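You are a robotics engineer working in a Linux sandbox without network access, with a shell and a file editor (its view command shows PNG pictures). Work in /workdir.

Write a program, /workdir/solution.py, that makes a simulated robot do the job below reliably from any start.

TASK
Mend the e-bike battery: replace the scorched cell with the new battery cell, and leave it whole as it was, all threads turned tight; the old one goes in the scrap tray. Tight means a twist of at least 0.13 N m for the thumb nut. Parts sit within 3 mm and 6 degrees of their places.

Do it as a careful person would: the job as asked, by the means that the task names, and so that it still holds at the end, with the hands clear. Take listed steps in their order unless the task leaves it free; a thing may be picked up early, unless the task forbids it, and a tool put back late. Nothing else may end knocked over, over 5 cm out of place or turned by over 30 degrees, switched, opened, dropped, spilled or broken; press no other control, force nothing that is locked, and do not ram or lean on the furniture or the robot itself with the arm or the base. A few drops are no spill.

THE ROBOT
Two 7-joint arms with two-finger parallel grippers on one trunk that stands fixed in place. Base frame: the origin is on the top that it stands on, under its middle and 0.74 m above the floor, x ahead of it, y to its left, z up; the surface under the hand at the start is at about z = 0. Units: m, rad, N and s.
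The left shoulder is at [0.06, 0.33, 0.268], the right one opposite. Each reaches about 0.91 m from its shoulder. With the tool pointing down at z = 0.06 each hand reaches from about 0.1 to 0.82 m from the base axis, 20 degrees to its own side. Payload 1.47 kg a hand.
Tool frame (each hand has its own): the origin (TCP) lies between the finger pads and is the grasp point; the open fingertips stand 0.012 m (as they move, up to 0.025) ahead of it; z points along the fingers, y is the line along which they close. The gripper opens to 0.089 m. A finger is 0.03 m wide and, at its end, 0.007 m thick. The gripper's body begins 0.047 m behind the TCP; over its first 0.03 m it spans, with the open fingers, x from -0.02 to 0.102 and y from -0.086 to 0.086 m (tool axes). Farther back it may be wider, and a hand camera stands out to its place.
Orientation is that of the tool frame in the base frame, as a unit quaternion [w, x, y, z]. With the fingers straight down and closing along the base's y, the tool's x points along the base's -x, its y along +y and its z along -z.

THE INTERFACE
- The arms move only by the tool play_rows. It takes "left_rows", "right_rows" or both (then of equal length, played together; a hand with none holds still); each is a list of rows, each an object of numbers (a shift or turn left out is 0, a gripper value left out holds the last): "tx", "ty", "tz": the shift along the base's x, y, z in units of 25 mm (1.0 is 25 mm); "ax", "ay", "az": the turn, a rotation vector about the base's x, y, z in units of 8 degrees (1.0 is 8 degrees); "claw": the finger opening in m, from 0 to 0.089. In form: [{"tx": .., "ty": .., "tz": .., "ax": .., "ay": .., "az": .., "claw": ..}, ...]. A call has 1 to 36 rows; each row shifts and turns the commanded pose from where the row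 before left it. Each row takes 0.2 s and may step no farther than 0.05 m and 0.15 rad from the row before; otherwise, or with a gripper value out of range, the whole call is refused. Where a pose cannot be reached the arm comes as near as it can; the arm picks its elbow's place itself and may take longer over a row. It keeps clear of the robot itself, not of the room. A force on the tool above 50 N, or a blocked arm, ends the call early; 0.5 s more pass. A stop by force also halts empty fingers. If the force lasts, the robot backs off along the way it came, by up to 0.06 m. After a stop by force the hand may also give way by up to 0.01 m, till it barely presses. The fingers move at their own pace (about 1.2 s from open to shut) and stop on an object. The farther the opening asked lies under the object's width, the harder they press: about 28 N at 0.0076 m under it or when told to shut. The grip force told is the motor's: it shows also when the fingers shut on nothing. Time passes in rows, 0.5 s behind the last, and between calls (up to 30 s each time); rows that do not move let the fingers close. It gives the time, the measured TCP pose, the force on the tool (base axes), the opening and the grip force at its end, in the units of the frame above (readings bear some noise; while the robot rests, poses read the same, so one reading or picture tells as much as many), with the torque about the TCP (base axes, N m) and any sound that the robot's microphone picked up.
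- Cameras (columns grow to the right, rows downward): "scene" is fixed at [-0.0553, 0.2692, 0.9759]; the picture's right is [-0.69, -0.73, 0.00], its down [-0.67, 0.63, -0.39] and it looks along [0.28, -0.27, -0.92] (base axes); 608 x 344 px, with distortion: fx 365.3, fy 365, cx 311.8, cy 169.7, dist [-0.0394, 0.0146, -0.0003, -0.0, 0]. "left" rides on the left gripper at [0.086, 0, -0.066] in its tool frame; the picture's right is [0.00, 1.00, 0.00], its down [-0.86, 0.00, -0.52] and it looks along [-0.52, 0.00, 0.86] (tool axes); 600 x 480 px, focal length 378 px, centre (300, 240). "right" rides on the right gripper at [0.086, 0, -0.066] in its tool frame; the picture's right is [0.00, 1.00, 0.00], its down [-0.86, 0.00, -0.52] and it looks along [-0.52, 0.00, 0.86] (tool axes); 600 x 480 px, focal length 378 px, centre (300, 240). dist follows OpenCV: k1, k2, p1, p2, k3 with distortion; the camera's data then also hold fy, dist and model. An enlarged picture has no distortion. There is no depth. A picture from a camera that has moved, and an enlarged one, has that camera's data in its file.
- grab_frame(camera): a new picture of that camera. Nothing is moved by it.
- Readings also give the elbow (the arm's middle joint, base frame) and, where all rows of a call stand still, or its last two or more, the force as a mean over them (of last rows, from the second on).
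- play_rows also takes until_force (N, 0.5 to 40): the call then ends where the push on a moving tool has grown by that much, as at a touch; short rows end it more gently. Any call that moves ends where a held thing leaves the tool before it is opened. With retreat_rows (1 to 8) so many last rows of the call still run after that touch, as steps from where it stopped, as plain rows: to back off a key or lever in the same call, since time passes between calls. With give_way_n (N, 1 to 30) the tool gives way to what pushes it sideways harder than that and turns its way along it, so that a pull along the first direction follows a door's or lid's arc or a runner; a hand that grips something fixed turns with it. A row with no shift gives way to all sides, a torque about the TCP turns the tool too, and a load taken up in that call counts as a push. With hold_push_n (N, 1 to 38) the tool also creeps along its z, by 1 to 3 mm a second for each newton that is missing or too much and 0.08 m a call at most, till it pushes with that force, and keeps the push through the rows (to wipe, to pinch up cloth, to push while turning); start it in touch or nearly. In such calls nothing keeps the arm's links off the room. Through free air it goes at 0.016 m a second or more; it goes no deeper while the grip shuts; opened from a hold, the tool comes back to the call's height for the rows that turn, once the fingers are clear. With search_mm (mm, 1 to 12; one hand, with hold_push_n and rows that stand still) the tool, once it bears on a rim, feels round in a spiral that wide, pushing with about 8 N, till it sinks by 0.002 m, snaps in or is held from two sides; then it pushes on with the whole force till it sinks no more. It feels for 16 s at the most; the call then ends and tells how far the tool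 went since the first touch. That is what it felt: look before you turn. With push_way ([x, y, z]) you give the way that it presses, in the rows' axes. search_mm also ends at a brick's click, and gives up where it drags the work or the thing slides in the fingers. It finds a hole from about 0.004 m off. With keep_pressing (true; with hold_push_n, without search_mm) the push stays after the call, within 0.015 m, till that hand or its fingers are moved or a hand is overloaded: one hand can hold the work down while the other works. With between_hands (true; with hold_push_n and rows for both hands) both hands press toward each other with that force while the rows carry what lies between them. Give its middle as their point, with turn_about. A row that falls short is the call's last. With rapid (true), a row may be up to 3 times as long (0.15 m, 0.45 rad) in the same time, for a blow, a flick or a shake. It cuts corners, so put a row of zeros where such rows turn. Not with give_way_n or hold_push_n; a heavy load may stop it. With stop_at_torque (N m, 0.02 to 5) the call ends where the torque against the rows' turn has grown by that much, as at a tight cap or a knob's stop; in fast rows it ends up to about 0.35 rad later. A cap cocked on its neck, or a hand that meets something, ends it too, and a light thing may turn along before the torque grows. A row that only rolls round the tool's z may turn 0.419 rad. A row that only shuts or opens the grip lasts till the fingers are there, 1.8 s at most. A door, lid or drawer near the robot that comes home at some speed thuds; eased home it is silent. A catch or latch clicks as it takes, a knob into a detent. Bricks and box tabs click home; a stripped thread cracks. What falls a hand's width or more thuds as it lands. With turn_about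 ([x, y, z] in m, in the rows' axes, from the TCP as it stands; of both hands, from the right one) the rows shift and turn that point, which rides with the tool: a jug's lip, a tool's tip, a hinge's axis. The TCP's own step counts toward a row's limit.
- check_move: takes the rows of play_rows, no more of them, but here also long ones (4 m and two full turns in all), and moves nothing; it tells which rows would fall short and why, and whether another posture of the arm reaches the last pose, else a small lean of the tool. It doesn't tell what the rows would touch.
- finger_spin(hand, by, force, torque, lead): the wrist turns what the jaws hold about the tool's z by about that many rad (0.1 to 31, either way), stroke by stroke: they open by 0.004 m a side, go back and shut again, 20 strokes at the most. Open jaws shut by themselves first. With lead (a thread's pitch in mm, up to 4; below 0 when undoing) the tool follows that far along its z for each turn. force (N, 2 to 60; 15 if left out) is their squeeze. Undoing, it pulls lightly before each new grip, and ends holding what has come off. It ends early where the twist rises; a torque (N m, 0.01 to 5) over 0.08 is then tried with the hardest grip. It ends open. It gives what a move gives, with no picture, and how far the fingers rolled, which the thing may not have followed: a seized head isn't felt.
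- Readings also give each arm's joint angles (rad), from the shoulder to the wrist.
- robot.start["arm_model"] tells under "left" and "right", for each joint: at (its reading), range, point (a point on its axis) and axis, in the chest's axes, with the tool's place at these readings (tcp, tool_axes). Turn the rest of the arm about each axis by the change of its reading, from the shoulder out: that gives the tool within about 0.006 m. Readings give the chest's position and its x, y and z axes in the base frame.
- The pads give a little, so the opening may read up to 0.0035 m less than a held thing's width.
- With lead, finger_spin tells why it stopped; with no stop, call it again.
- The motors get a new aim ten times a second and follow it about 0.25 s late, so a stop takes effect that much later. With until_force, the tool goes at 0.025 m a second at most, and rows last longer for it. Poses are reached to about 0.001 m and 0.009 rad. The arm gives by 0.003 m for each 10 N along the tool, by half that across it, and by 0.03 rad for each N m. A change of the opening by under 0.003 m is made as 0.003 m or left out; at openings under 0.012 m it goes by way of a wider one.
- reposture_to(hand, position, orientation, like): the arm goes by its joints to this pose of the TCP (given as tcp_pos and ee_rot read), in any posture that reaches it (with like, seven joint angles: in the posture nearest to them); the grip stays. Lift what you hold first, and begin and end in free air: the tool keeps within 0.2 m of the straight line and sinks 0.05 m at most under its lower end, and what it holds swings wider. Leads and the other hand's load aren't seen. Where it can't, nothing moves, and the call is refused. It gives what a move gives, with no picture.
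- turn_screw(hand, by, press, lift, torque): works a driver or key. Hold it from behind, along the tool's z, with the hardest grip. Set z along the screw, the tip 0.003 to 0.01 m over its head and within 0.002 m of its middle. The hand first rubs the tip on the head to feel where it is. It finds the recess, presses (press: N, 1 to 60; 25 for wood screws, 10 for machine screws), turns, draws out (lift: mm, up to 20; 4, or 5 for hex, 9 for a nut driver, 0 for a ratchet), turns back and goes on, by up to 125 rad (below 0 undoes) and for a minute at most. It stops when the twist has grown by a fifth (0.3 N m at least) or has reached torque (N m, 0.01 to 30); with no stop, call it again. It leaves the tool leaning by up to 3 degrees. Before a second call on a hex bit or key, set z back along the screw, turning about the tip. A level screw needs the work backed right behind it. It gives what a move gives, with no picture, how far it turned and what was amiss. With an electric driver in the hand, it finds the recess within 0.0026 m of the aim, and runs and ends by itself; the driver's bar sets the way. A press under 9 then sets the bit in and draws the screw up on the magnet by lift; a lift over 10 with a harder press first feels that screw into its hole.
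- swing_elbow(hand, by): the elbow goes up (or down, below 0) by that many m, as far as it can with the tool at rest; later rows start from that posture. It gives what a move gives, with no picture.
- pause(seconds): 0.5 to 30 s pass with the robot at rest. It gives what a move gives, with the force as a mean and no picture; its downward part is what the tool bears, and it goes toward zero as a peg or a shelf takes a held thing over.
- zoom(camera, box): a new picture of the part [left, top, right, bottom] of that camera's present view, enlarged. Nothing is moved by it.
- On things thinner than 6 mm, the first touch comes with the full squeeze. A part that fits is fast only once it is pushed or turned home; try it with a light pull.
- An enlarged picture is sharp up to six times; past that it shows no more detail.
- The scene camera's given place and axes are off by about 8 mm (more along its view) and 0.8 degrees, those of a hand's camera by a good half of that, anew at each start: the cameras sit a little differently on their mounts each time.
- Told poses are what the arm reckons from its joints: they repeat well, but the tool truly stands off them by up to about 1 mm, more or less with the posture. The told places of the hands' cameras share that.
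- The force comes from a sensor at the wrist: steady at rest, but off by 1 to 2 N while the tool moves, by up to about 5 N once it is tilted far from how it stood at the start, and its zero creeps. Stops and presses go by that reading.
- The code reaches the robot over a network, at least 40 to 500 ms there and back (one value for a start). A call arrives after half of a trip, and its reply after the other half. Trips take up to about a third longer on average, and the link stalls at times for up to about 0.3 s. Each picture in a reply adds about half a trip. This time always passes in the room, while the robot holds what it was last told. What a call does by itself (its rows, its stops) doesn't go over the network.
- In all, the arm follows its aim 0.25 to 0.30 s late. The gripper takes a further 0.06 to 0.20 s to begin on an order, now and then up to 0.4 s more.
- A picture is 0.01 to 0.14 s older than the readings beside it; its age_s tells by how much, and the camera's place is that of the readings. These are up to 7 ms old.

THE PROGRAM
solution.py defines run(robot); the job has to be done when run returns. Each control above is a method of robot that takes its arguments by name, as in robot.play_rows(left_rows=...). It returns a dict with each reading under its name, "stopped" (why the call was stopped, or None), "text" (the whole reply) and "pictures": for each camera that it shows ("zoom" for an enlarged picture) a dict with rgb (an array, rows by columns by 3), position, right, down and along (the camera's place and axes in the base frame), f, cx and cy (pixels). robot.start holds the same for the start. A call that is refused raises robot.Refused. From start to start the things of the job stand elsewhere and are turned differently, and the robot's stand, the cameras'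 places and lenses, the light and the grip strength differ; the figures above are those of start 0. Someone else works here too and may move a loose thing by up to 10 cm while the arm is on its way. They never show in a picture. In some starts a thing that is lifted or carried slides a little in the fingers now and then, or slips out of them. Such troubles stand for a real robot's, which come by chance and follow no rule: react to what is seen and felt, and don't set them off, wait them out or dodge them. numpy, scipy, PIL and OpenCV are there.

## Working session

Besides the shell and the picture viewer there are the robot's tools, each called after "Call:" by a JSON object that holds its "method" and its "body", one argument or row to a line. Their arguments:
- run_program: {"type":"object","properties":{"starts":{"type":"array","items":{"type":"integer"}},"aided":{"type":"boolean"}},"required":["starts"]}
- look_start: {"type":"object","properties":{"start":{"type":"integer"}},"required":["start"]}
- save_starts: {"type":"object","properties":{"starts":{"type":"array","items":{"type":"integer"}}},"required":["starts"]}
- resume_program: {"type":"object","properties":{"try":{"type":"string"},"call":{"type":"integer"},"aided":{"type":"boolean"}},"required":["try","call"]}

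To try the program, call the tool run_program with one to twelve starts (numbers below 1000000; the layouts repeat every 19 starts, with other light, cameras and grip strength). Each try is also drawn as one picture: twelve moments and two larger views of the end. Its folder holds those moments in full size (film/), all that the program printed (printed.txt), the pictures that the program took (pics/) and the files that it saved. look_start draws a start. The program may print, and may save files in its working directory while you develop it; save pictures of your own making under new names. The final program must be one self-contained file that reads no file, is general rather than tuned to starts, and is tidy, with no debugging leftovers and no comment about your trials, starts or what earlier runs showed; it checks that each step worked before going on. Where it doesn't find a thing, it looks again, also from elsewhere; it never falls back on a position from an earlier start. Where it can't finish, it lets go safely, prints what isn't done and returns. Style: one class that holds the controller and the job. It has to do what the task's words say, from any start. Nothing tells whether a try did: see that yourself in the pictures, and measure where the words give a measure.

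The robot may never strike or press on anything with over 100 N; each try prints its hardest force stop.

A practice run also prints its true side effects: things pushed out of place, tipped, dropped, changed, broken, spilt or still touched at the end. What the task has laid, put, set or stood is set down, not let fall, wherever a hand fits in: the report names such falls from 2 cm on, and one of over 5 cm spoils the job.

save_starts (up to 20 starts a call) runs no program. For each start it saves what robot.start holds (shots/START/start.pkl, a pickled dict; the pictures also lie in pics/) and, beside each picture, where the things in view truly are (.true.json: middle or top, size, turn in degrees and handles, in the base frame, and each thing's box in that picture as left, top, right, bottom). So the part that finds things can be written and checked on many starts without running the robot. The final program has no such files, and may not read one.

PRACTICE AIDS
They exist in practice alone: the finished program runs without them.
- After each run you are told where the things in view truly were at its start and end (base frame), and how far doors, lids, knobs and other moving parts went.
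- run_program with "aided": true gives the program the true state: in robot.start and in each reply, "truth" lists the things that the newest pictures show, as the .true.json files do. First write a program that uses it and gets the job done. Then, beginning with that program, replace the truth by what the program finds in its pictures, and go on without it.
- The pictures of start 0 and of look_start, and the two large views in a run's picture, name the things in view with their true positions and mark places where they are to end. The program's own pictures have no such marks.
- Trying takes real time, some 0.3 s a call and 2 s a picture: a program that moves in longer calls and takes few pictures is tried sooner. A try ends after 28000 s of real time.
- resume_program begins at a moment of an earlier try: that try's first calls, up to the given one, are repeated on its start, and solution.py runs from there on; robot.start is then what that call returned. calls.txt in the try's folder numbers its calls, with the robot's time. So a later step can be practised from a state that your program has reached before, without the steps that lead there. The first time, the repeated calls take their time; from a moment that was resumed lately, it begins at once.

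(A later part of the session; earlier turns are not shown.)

View /workdir/tmp/a.png

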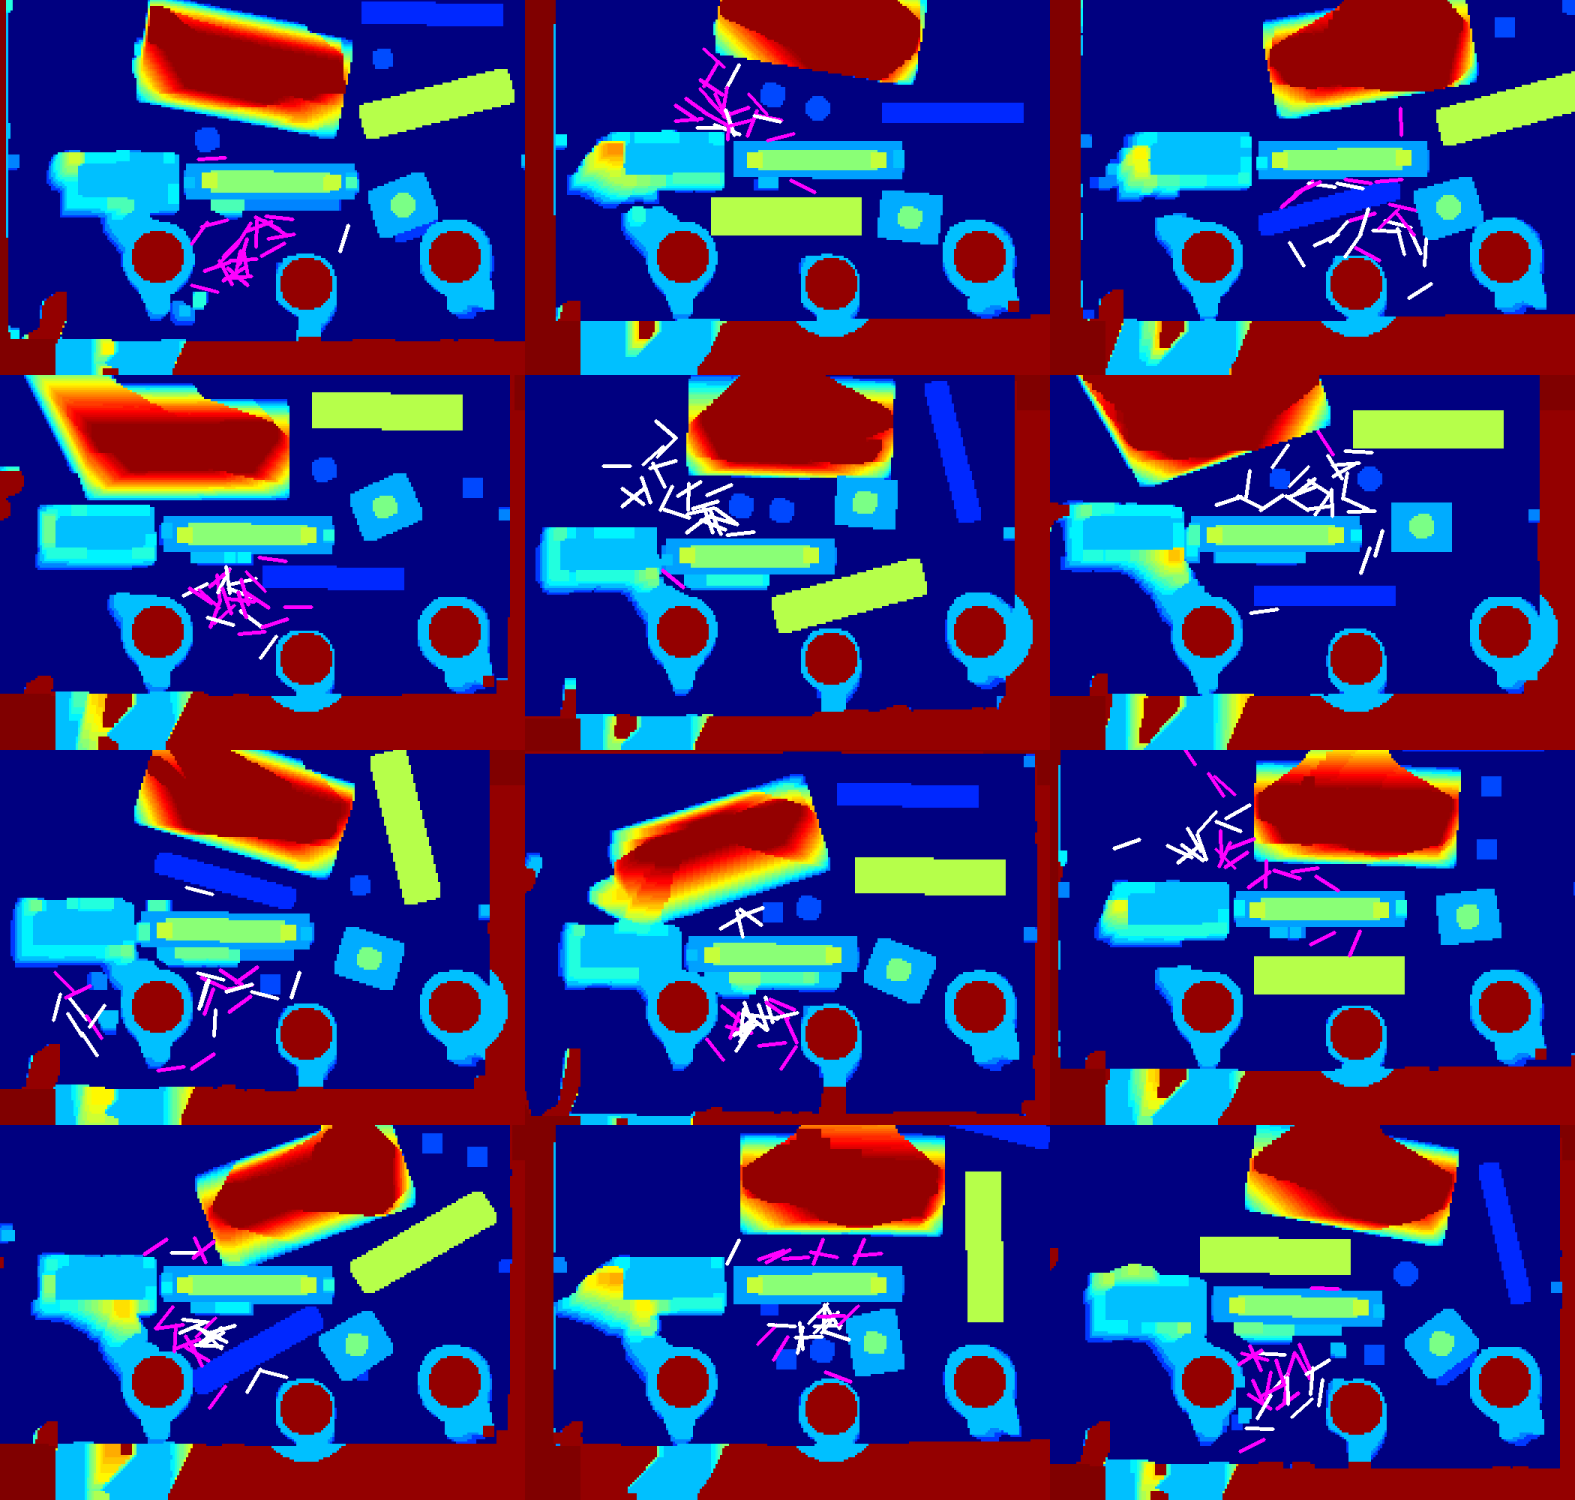

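```bash
cd /workdir && ls && wc -l src/* && cat src/a_head.py src/b_motion.py
```

```text
__pycache__
build.sh
dev0.py
dev1.py
devsol.py
explib.py
final.py
geo.py
lg.sh
log.txt
mock.py
mont.py
pics
rep.py
runs
shots
showp.py
showq.py
sm.sh
solution.py
src
src_023
start0
sub.py
t1.py
t2.py
t3.py
t4.py
t5.py
t6.py
tmp
topv.py
  149 src/a_head.py
  160 src/b_motion.py
  216 src/c_vision.py
  288 src/d_plan.py
  265 src/e_handle.py
  131 src/f_job.py
   89 src/z_dev.py
 1298 total
"""Mend the e-bike battery: swap its scorched cell for the new one and close it up again.

A pose is an array [x, y, z, yaw, tilt] in metres and degrees. For a thing it gives its middle; tilt 0
is upright. For a hand it gives the TCP; tilt 0 is fingers down, with the camera looking toward yaw,
and a tilt above 0 swings the fingers to the camera's side.
"""
import functools
import itertools

import cv2
import numpy as np
from scipy import ndimage
from scipy.optimize import least_squares
from scipy.spatial.transform import Rotation

# The things: size, colour, grip point over the middle, TCP behind the grip point, finger opening.
CELL = dict(size=(0.021, 0.021, 0.07), rise=0.023, behind=0.012, opening=0.042, round=True)
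NUT = dict(size=(0.02, 0.02, 0.012), colour='brass', rise=0.0, behind=0.0215, opening=0.04, round=True)
STUD = dict(size=(0.01, 0.01, 0.098), round=True)
THINGS = {
    'cover': dict(size=(0.313, 0.056, 0.092), colour='grey', rise=0.024, behind=0.0, opening=0.089, round=False),
    'bar': dict(size=(0.293, 0.024, 0.0085), colour='orange', rise=0.0, behind=0.0232, opening=0.045, round=False),
    'first nut': NUT, 'second nut': NUT,
    'new cell': dict(CELL, colour='green'), 'old cell': dict(CELL, colour='brown'),
    'tray': dict(size=(0.11, 0.085, 0.026), colour='red', round=False),
    'base': dict(size=(0.35, 0.056, 0.024), round=False),
    'row': dict(size=(0.24, 0.022, 0.078), round=False),
    'first stud': STUD, 'second stud': STUD,
}
# The battery: where its parts sit (along its axis, height of their middle) and its small measures.
SEATS = {'cover': (0.0, 0.06), 'bar': (0.0, 0.0823), 'first nut': (0.137, 0.093), 'second nut': (-0.137, 0.093)}
FIXTURES = {'base': (0.0, 0.012), 'row': (0.0, 0.039), 'first stud': (0.137, 0.049), 'second stud': (-0.137, 0.049)}
CELL_SITES, CELL_HEIGHT, RED_END = (np.arange(10) - 4.5) * 0.024, 0.043, 0.017
PLATES, PLATE_SIZE = (np.arange(5) - 2) * 0.048, (0.036, 0.0105, 0.0)
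THREAD_PITCH, THREAD_LENGTH, TRAY_FLOOR = 0.0008, 0.0045, 0.004
# The hand camera in the tool frame, and the points of an open finger that bound it in the picture.
LENS_PLACE = {'left': (0.0864, 0.0, -0.0669), 'right': (0.0864, 0.0, -0.0663)}
LENS_AXES = np.array([[0.0, -0.85605, -0.5169], [1.0, 0.0, 0.0], [0.0, -0.5169, 0.85605]])
PAD_EDGE, FINGER_END = np.array([-0.0189, 0.0444, 0.007]), np.array([0.0146, 0.051, 0.012])
# The map of the table, the height above which the hands move freely, and where they look from.
MAP_CORNER, MAP_STEP, MAP_SHAPE = np.array([-0.2, -0.75]), 0.005, (200, 320)
TRAVEL_HEIGHT, CLUTTER_TOP, SAFE_HEIGHT = 0.14, 0.29, 0.36
NODE, YAWS = 4, np.arange(-495, 136, 15)
WRIST, SHOULDER, POST, TURN, WIDE = 0.27, 0.268, 0.046, 7.0, 0.089
LOOKOUTS = {
    'left': ((0.38, 0.33, 0), (0.27, 0.1, 0), (0.42, 0.2, 25), (0.41, 0.35, 50), (0.27, 0.45, 10)),
    'right': ((0.38, -0.3, 0), (0.41, -0.36, 50), (0.42, -0.15, 45), (0.4, 0.05, 25), (0.3, 0.17, 25),
              (0.22, 0.02, 0), (0.27, -0.12, 0)),
}
MORE_LOOKOUTS = {
    'left': ((0.15, 0.06, 0), (0.35, 0.05, 50), (0.3, 0.44, 50), (0.33, 0.22, 0), (0.42, 0.42, 0)),
    'right': ((0.1, -0.07, 45), (0.17, 0.08, 45), (0.32, 0.08, 50), (0.42, -0.2, 0), (0.4, -0.42, 15)),
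}
# Grips on a lying cell: those that can stand it up, others across it, and those by its ends. Each kind gives the
# hand's turns from the cell's yaw with its tilts, the grip points in the cell's frame, and the finger opening.
LYING_GRIPS = (
    (((180, 45), (180, 60), (0, -35)), ((0, 0, 0.02),), 0.032),
    ([(turn, tilt) for tilt in (0, 15, -15, 30, 45) for turn in (0, 180)], [(0, 0, z) for z in (0.02, 0, -0.02)], 0.032),
    ([(turn, tilt) for tilt in (0, 15, -15, 30, 45) for turn in (90, -90)], [(0, y, 0) for y in (0, 0.013, -0.013)], WIDE),
)


def pose(place, yaw=0.0, tilt=0.0):
    return np.array([*place[:3], yaw, tilt], float)


def shifted(start, by=(0, 0, 0), yaw=0.0):
    return start + pose(by, yaw)


def raised(start, by):
    return shifted(start, (0, 0, by))


def axes(of):
    """A thing's axes, as columns."""
    yaw, tilt = np.radians(of[3:5])
    return cv2.Rodrigues(np.array([0, 0, yaw]))[0] @ cv2.Rodrigues(np.array([0, tilt, 0]))[0]


def tool_axes(of):
    return axes(of) * [-1, 1, -1]


def backed(tool, by):
    """A tool pose drawn back along its fingers."""
    return shifted(tool, -by * tool_axes(tool)[:, 2])


def placed(points, at):
    return points @ axes(at).T + at[:3]


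def wrap(degrees, span=360):
    return (degrees + span / 2) % span - span / 2


def bearing(vector):
    return np.degrees(np.arctan2(vector[1], vector[0]))


def apart(one, other):
    return np.linalg.norm(one[:2] - other[:2])


def ramp(value, zero, one):
    return np.clip((value - zero) / (one - zero), 0, 1)


def map_cells(points):
    cells = ((points - MAP_CORNER) / MAP_STEP).round().astype(int).clip(0, np.subtract(MAP_SHAPE, 1))
    return cells[..., 0], cells[..., 1]


def node_at(tool):
    return (np.abs(YAWS - tool[3]).argmin(), *np.array(map_cells(tool[:2] + NODE * MAP_STEP / 2)) // NODE)


def box(spans, spacing=1.0):
    """Points that fill a box given by its three (from, to) spans; by default only its corners."""
    ticks = [np.linspace(low, high, int(np.ceil(abs(high - low) / spacing)) + 1) for low, high in spans]
    return np.array(list(itertools.product(*ticks)))


def block(size, spacing=1.0):
    return box([(-side / 2, side / 2) for side in size], spacing)


def filled(boxes):
    return np.concatenate([box(spans, 0.012) for spans in boxes])


def fingertip(width):
    """How far the fingertips stand ahead of the TCP at an opening."""
    return 0.025 - 0.013 * (max(width - 0.02, 0) / 0.069) ** 2


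def hand_boxes(width):
    """The boxes in the tool frame that hold the fingers at this opening, and those of the rest of the hand."""
    tip, half = fingertip(width), width / 2
    links = ((0.009, tip - 0.02, tip), (0.016, tip - 0.045, tip - 0.02), (0.028, tip - 0.065, tip - 0.045),
             (0.047, -0.1, tip - 0.065))
    fingers = [((-0.017, 0.017), (side * half, side * (half + thick)), (back, front))
               for side in (-1, 1) for thick, back, front in links]
    body = [((-0.028, 0.028), (-0.054, 0.054), (-0.13, -0.047)), ((0.028, 0.105), (-0.02, 0.02), (-0.1, -0.047)),
            ((-0.057, -0.028), (-0.02, 0.02), (-0.13, -0.085)), ((-0.045, 0.045), (-0.045, 0.045), (-0.25, -0.13))]
    return fingers, body


class BatteryMender:
    """Controller and job. One hand works at a time; a step that goes wrong raises RuntimeError."""

    def __init__(self, robot):
        self.robot = robot
        self.reading = robot.start
        self.posts = {hand: np.array(robot.start['arm_model'][hand]['point'][0][:2]) for hand in LENS_PLACE}
        self.hand = self.aim = self.aim_axes = self.held = None
        self.lens_error = {hand: np.zeros(6) for hand in LENS_PLACE}
        self.table_tone = {}
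        self.grid = MAP_CORNER + MAP_STEP * np.moveaxis(np.indices(MAP_SHAPE), 0, -1)
        self.heights = np.full(MAP_SHAPE, CLUTTER_TOP, np.float32)
        self.places, self.seats, self.lost = {}, {}, []
        self.battery = self.site = None

    # ---- Moving the working hand ----

    def call(self, control, **arguments):
        try:
            reply = getattr(self.robot, control)(**arguments)
        except self.robot.Refused as refusal:
            raise RuntimeError(f'{control} was refused: {refusal}') from None
        if 'left_tcp_pos' in reply:
            self.reading = reply
        return reply

    def sensed(self, what):
        return np.array(self.reading[f'{self.hand}_{what}'])

    def radial_yaw(self, tool):
        """The yaw at which the wrist stands in the middle of its range."""
        return bearing(backed(tool, WRIST)[:2] - self.posts[self.hand]) - 180

    def unwound(self, tool):
        middle = self.radial_yaw(tool)
        return pose(tool, middle + wrap(tool[3] - middle), tool[4])

    def as_pose(self, place, matrix):
        yaw = bearing(matrix[:, 1]) - 90
        fingers = matrix[:, 2] @ tool_axes(pose(place, yaw))
        tool = pose(place, yaw, np.degrees(np.arctan2(fingers[0], fingers[2])))
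        if self.aim is None:
            return self.unwound(tool)
        return pose(place, self.aim[3] + wrap(yaw - self.aim[3]), tool[4])

    def follow(self, view=None):
        """Take the measured pose, from the readings or more finely from a view, as the commanded one."""
        if view:
            place, matrix = view['tcp'], view['tool']
        else:
            place, matrix = self.sensed('tcp_pos'), Rotation.from_quat(np.roll(self.sensed('ee_rot'), -1)).as_matrix()
        self.aim, self.aim_axes = self.as_pose(place, matrix), matrix

    @staticmethod
    def between(start, goal, step, turn):
        span = goal - start
        count = int(np.ceil(max(1, np.linalg.norm(span[:3]) / step - 0.1, np.linalg.norm(span[3:]) / turn - 0.02)))
        return [start + span * (k + 1) / count for k in range(count)]

    def rows(self, path, step, turn):
        """Rows through the poses of a path; a plain number in it is a finger opening, None a short rest."""
        rows, here, here_axes = [], self.aim, self.aim_axes
        for goal in path:
            if not isinstance(goal, np.ndarray):
                rows.append({} if goal is None else {'claw': goal})
                continue
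            for there in self.between(here, goal, step, turn):
                there_axes = tool_axes(there)
                spin = np.degrees(Rotation.from_matrix(there_axes @ here_axes.T).as_rotvec())
                values = np.r_[(there - here)[:3] / 0.025, spin / 8].round(5).tolist()
                rows.append(dict(zip(('tx', 'ty', 'tz', 'ax', 'ay', 'az'), values)))
                here, here_axes = there, there_axes
        return rows

    def pace(self):
        return 0.025 if self.held else 0.04

    def move(self, *path, step=None, turn=TURN, slack=0.005, **guard):
        """Follow a path and check the outcome. Tells whether it ran to its end, which a guard may prevent."""
        rows = self.rows(path, step or self.pace(), turn)
        for goal in path:
            if isinstance(goal, np.ndarray):
                self.aim, self.aim_axes = goal, tool_axes(goal)
        for first in range(0, len(rows), 36):
            reply = self.call('play_rows', **{self.hand + '_rows': rows[first:first + 36]}, **guard)
            stopped, cut_short = reply['stopped'], 'out of reach' in reply['text']
            if stopped or cut_short:
                break
        if not stopped and self.lag() > min(slack, 0.005):
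            self.call('pause', seconds=0.5)
        short = self.lag() > slack
        if stopped or cut_short:
            self.follow()
        self.check_load()
        if stopped and not guard:
            raise RuntimeError(f'the {self.hand} hand was stopped on its way')
        if short and not stopped:
            raise RuntimeError(f'the {self.hand} arm fell short')
        return not stopped

    def lag(self):
        return np.linalg.norm(self.sensed('tcp_pos') - self.aim[:3])

    def touch_down(self, goal, force=3.0):
        """Sink toward a pose till the hand feels a touch. Tells how far above the pose it came to rest."""
        self.move(raised(goal, -0.018), step=0.004, until_force=force)
        return self.aim[2] - goal[2]

    def check_load(self):
        if self.held and self.sensed('grip_width') < self.held['width'] - 0.006:
            name, self.places[self.held['name']] = self.held['name'], self.load_pose()
            self.held = None
            self.lost.append(name)
            raise RuntimeError(f'the {name} slipped out of the fingers')

    def load_pose(self):
        middle, twist = self.aim[:3] + tool_axes(self.aim) @ self.held['offset'], self.held['twist']
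        return pose(middle, self.aim[3] + twist, -90 if twist else self.aim[4] - self.held['tilt'])

    def tool_for(self, place):
        """The tool pose that brings the held thing to a place."""
        tool = pose(place, place[3] - self.held['twist'], place[4] + self.held['tilt'])
        return shifted(tool, -tool_axes(tool) @ self.held['offset'])

    def reposture(self, heading, reach, height, joints):
        """Go by the joints to a pose straight out from the shoulder; heading is in degrees."""
        place = self.posts[self.hand] + reach * np.array([np.cos(np.radians(heading)), np.sin(np.radians(heading))])
        goal = pose((*place, height), heading - 180)
        self.call('reposture_to', hand=self.hand, position=goal[:3].tolist(), like=joints,
                  orientation=np.roll(Rotation.from_matrix(tool_axes(goal)).as_quat(), 1).tolist())
        self.aim = None
        self.follow()

    def stand_ready(self):
        """Lift the hand clear and bring the arm into its plain posture, elbow up."""
        ready = pose((*(self.posts[self.hand] + [0.32, 0]), SAFE_HEIGHT), -180)
        if self.aim[2] < CLUTTER_TOP:
            self.approach([[ready]])
        if self.aim[2] < SAFE_HEIGHT - 0.01:
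            self.move(raised(self.aim, SAFE_HEIGHT - self.aim[2]), slack=0.1)
        self.reposture(0, 0.32, SAFE_HEIGHT + 0.02, [0, -0.5, 0, 2.1, 0, 1.5, 0])

    def get_set(self, opening):
        """Before taking a thing: undo any swing of the elbow, and open the fingers."""
        if abs(self.sensed('joint angles')[2]) > 0.7:
            self.stand_ready()
        self.move(opening)

    def work_with(self, hand):
        """Change hands. The left arm rests high, with the bulge of its shoulder turned away from the battery."""
        if hand == self.hand:
            return
        if self.hand:
            self.stand_ready()
        if self.hand == 'left':
            self.reposture(20, 0.37, 0.56, [1.75, -0.1, -2.1, 0.9, 0, 2.25, 0])
        self.hand, self.aim = hand, None
        self.follow()
        self.stand_ready()
```

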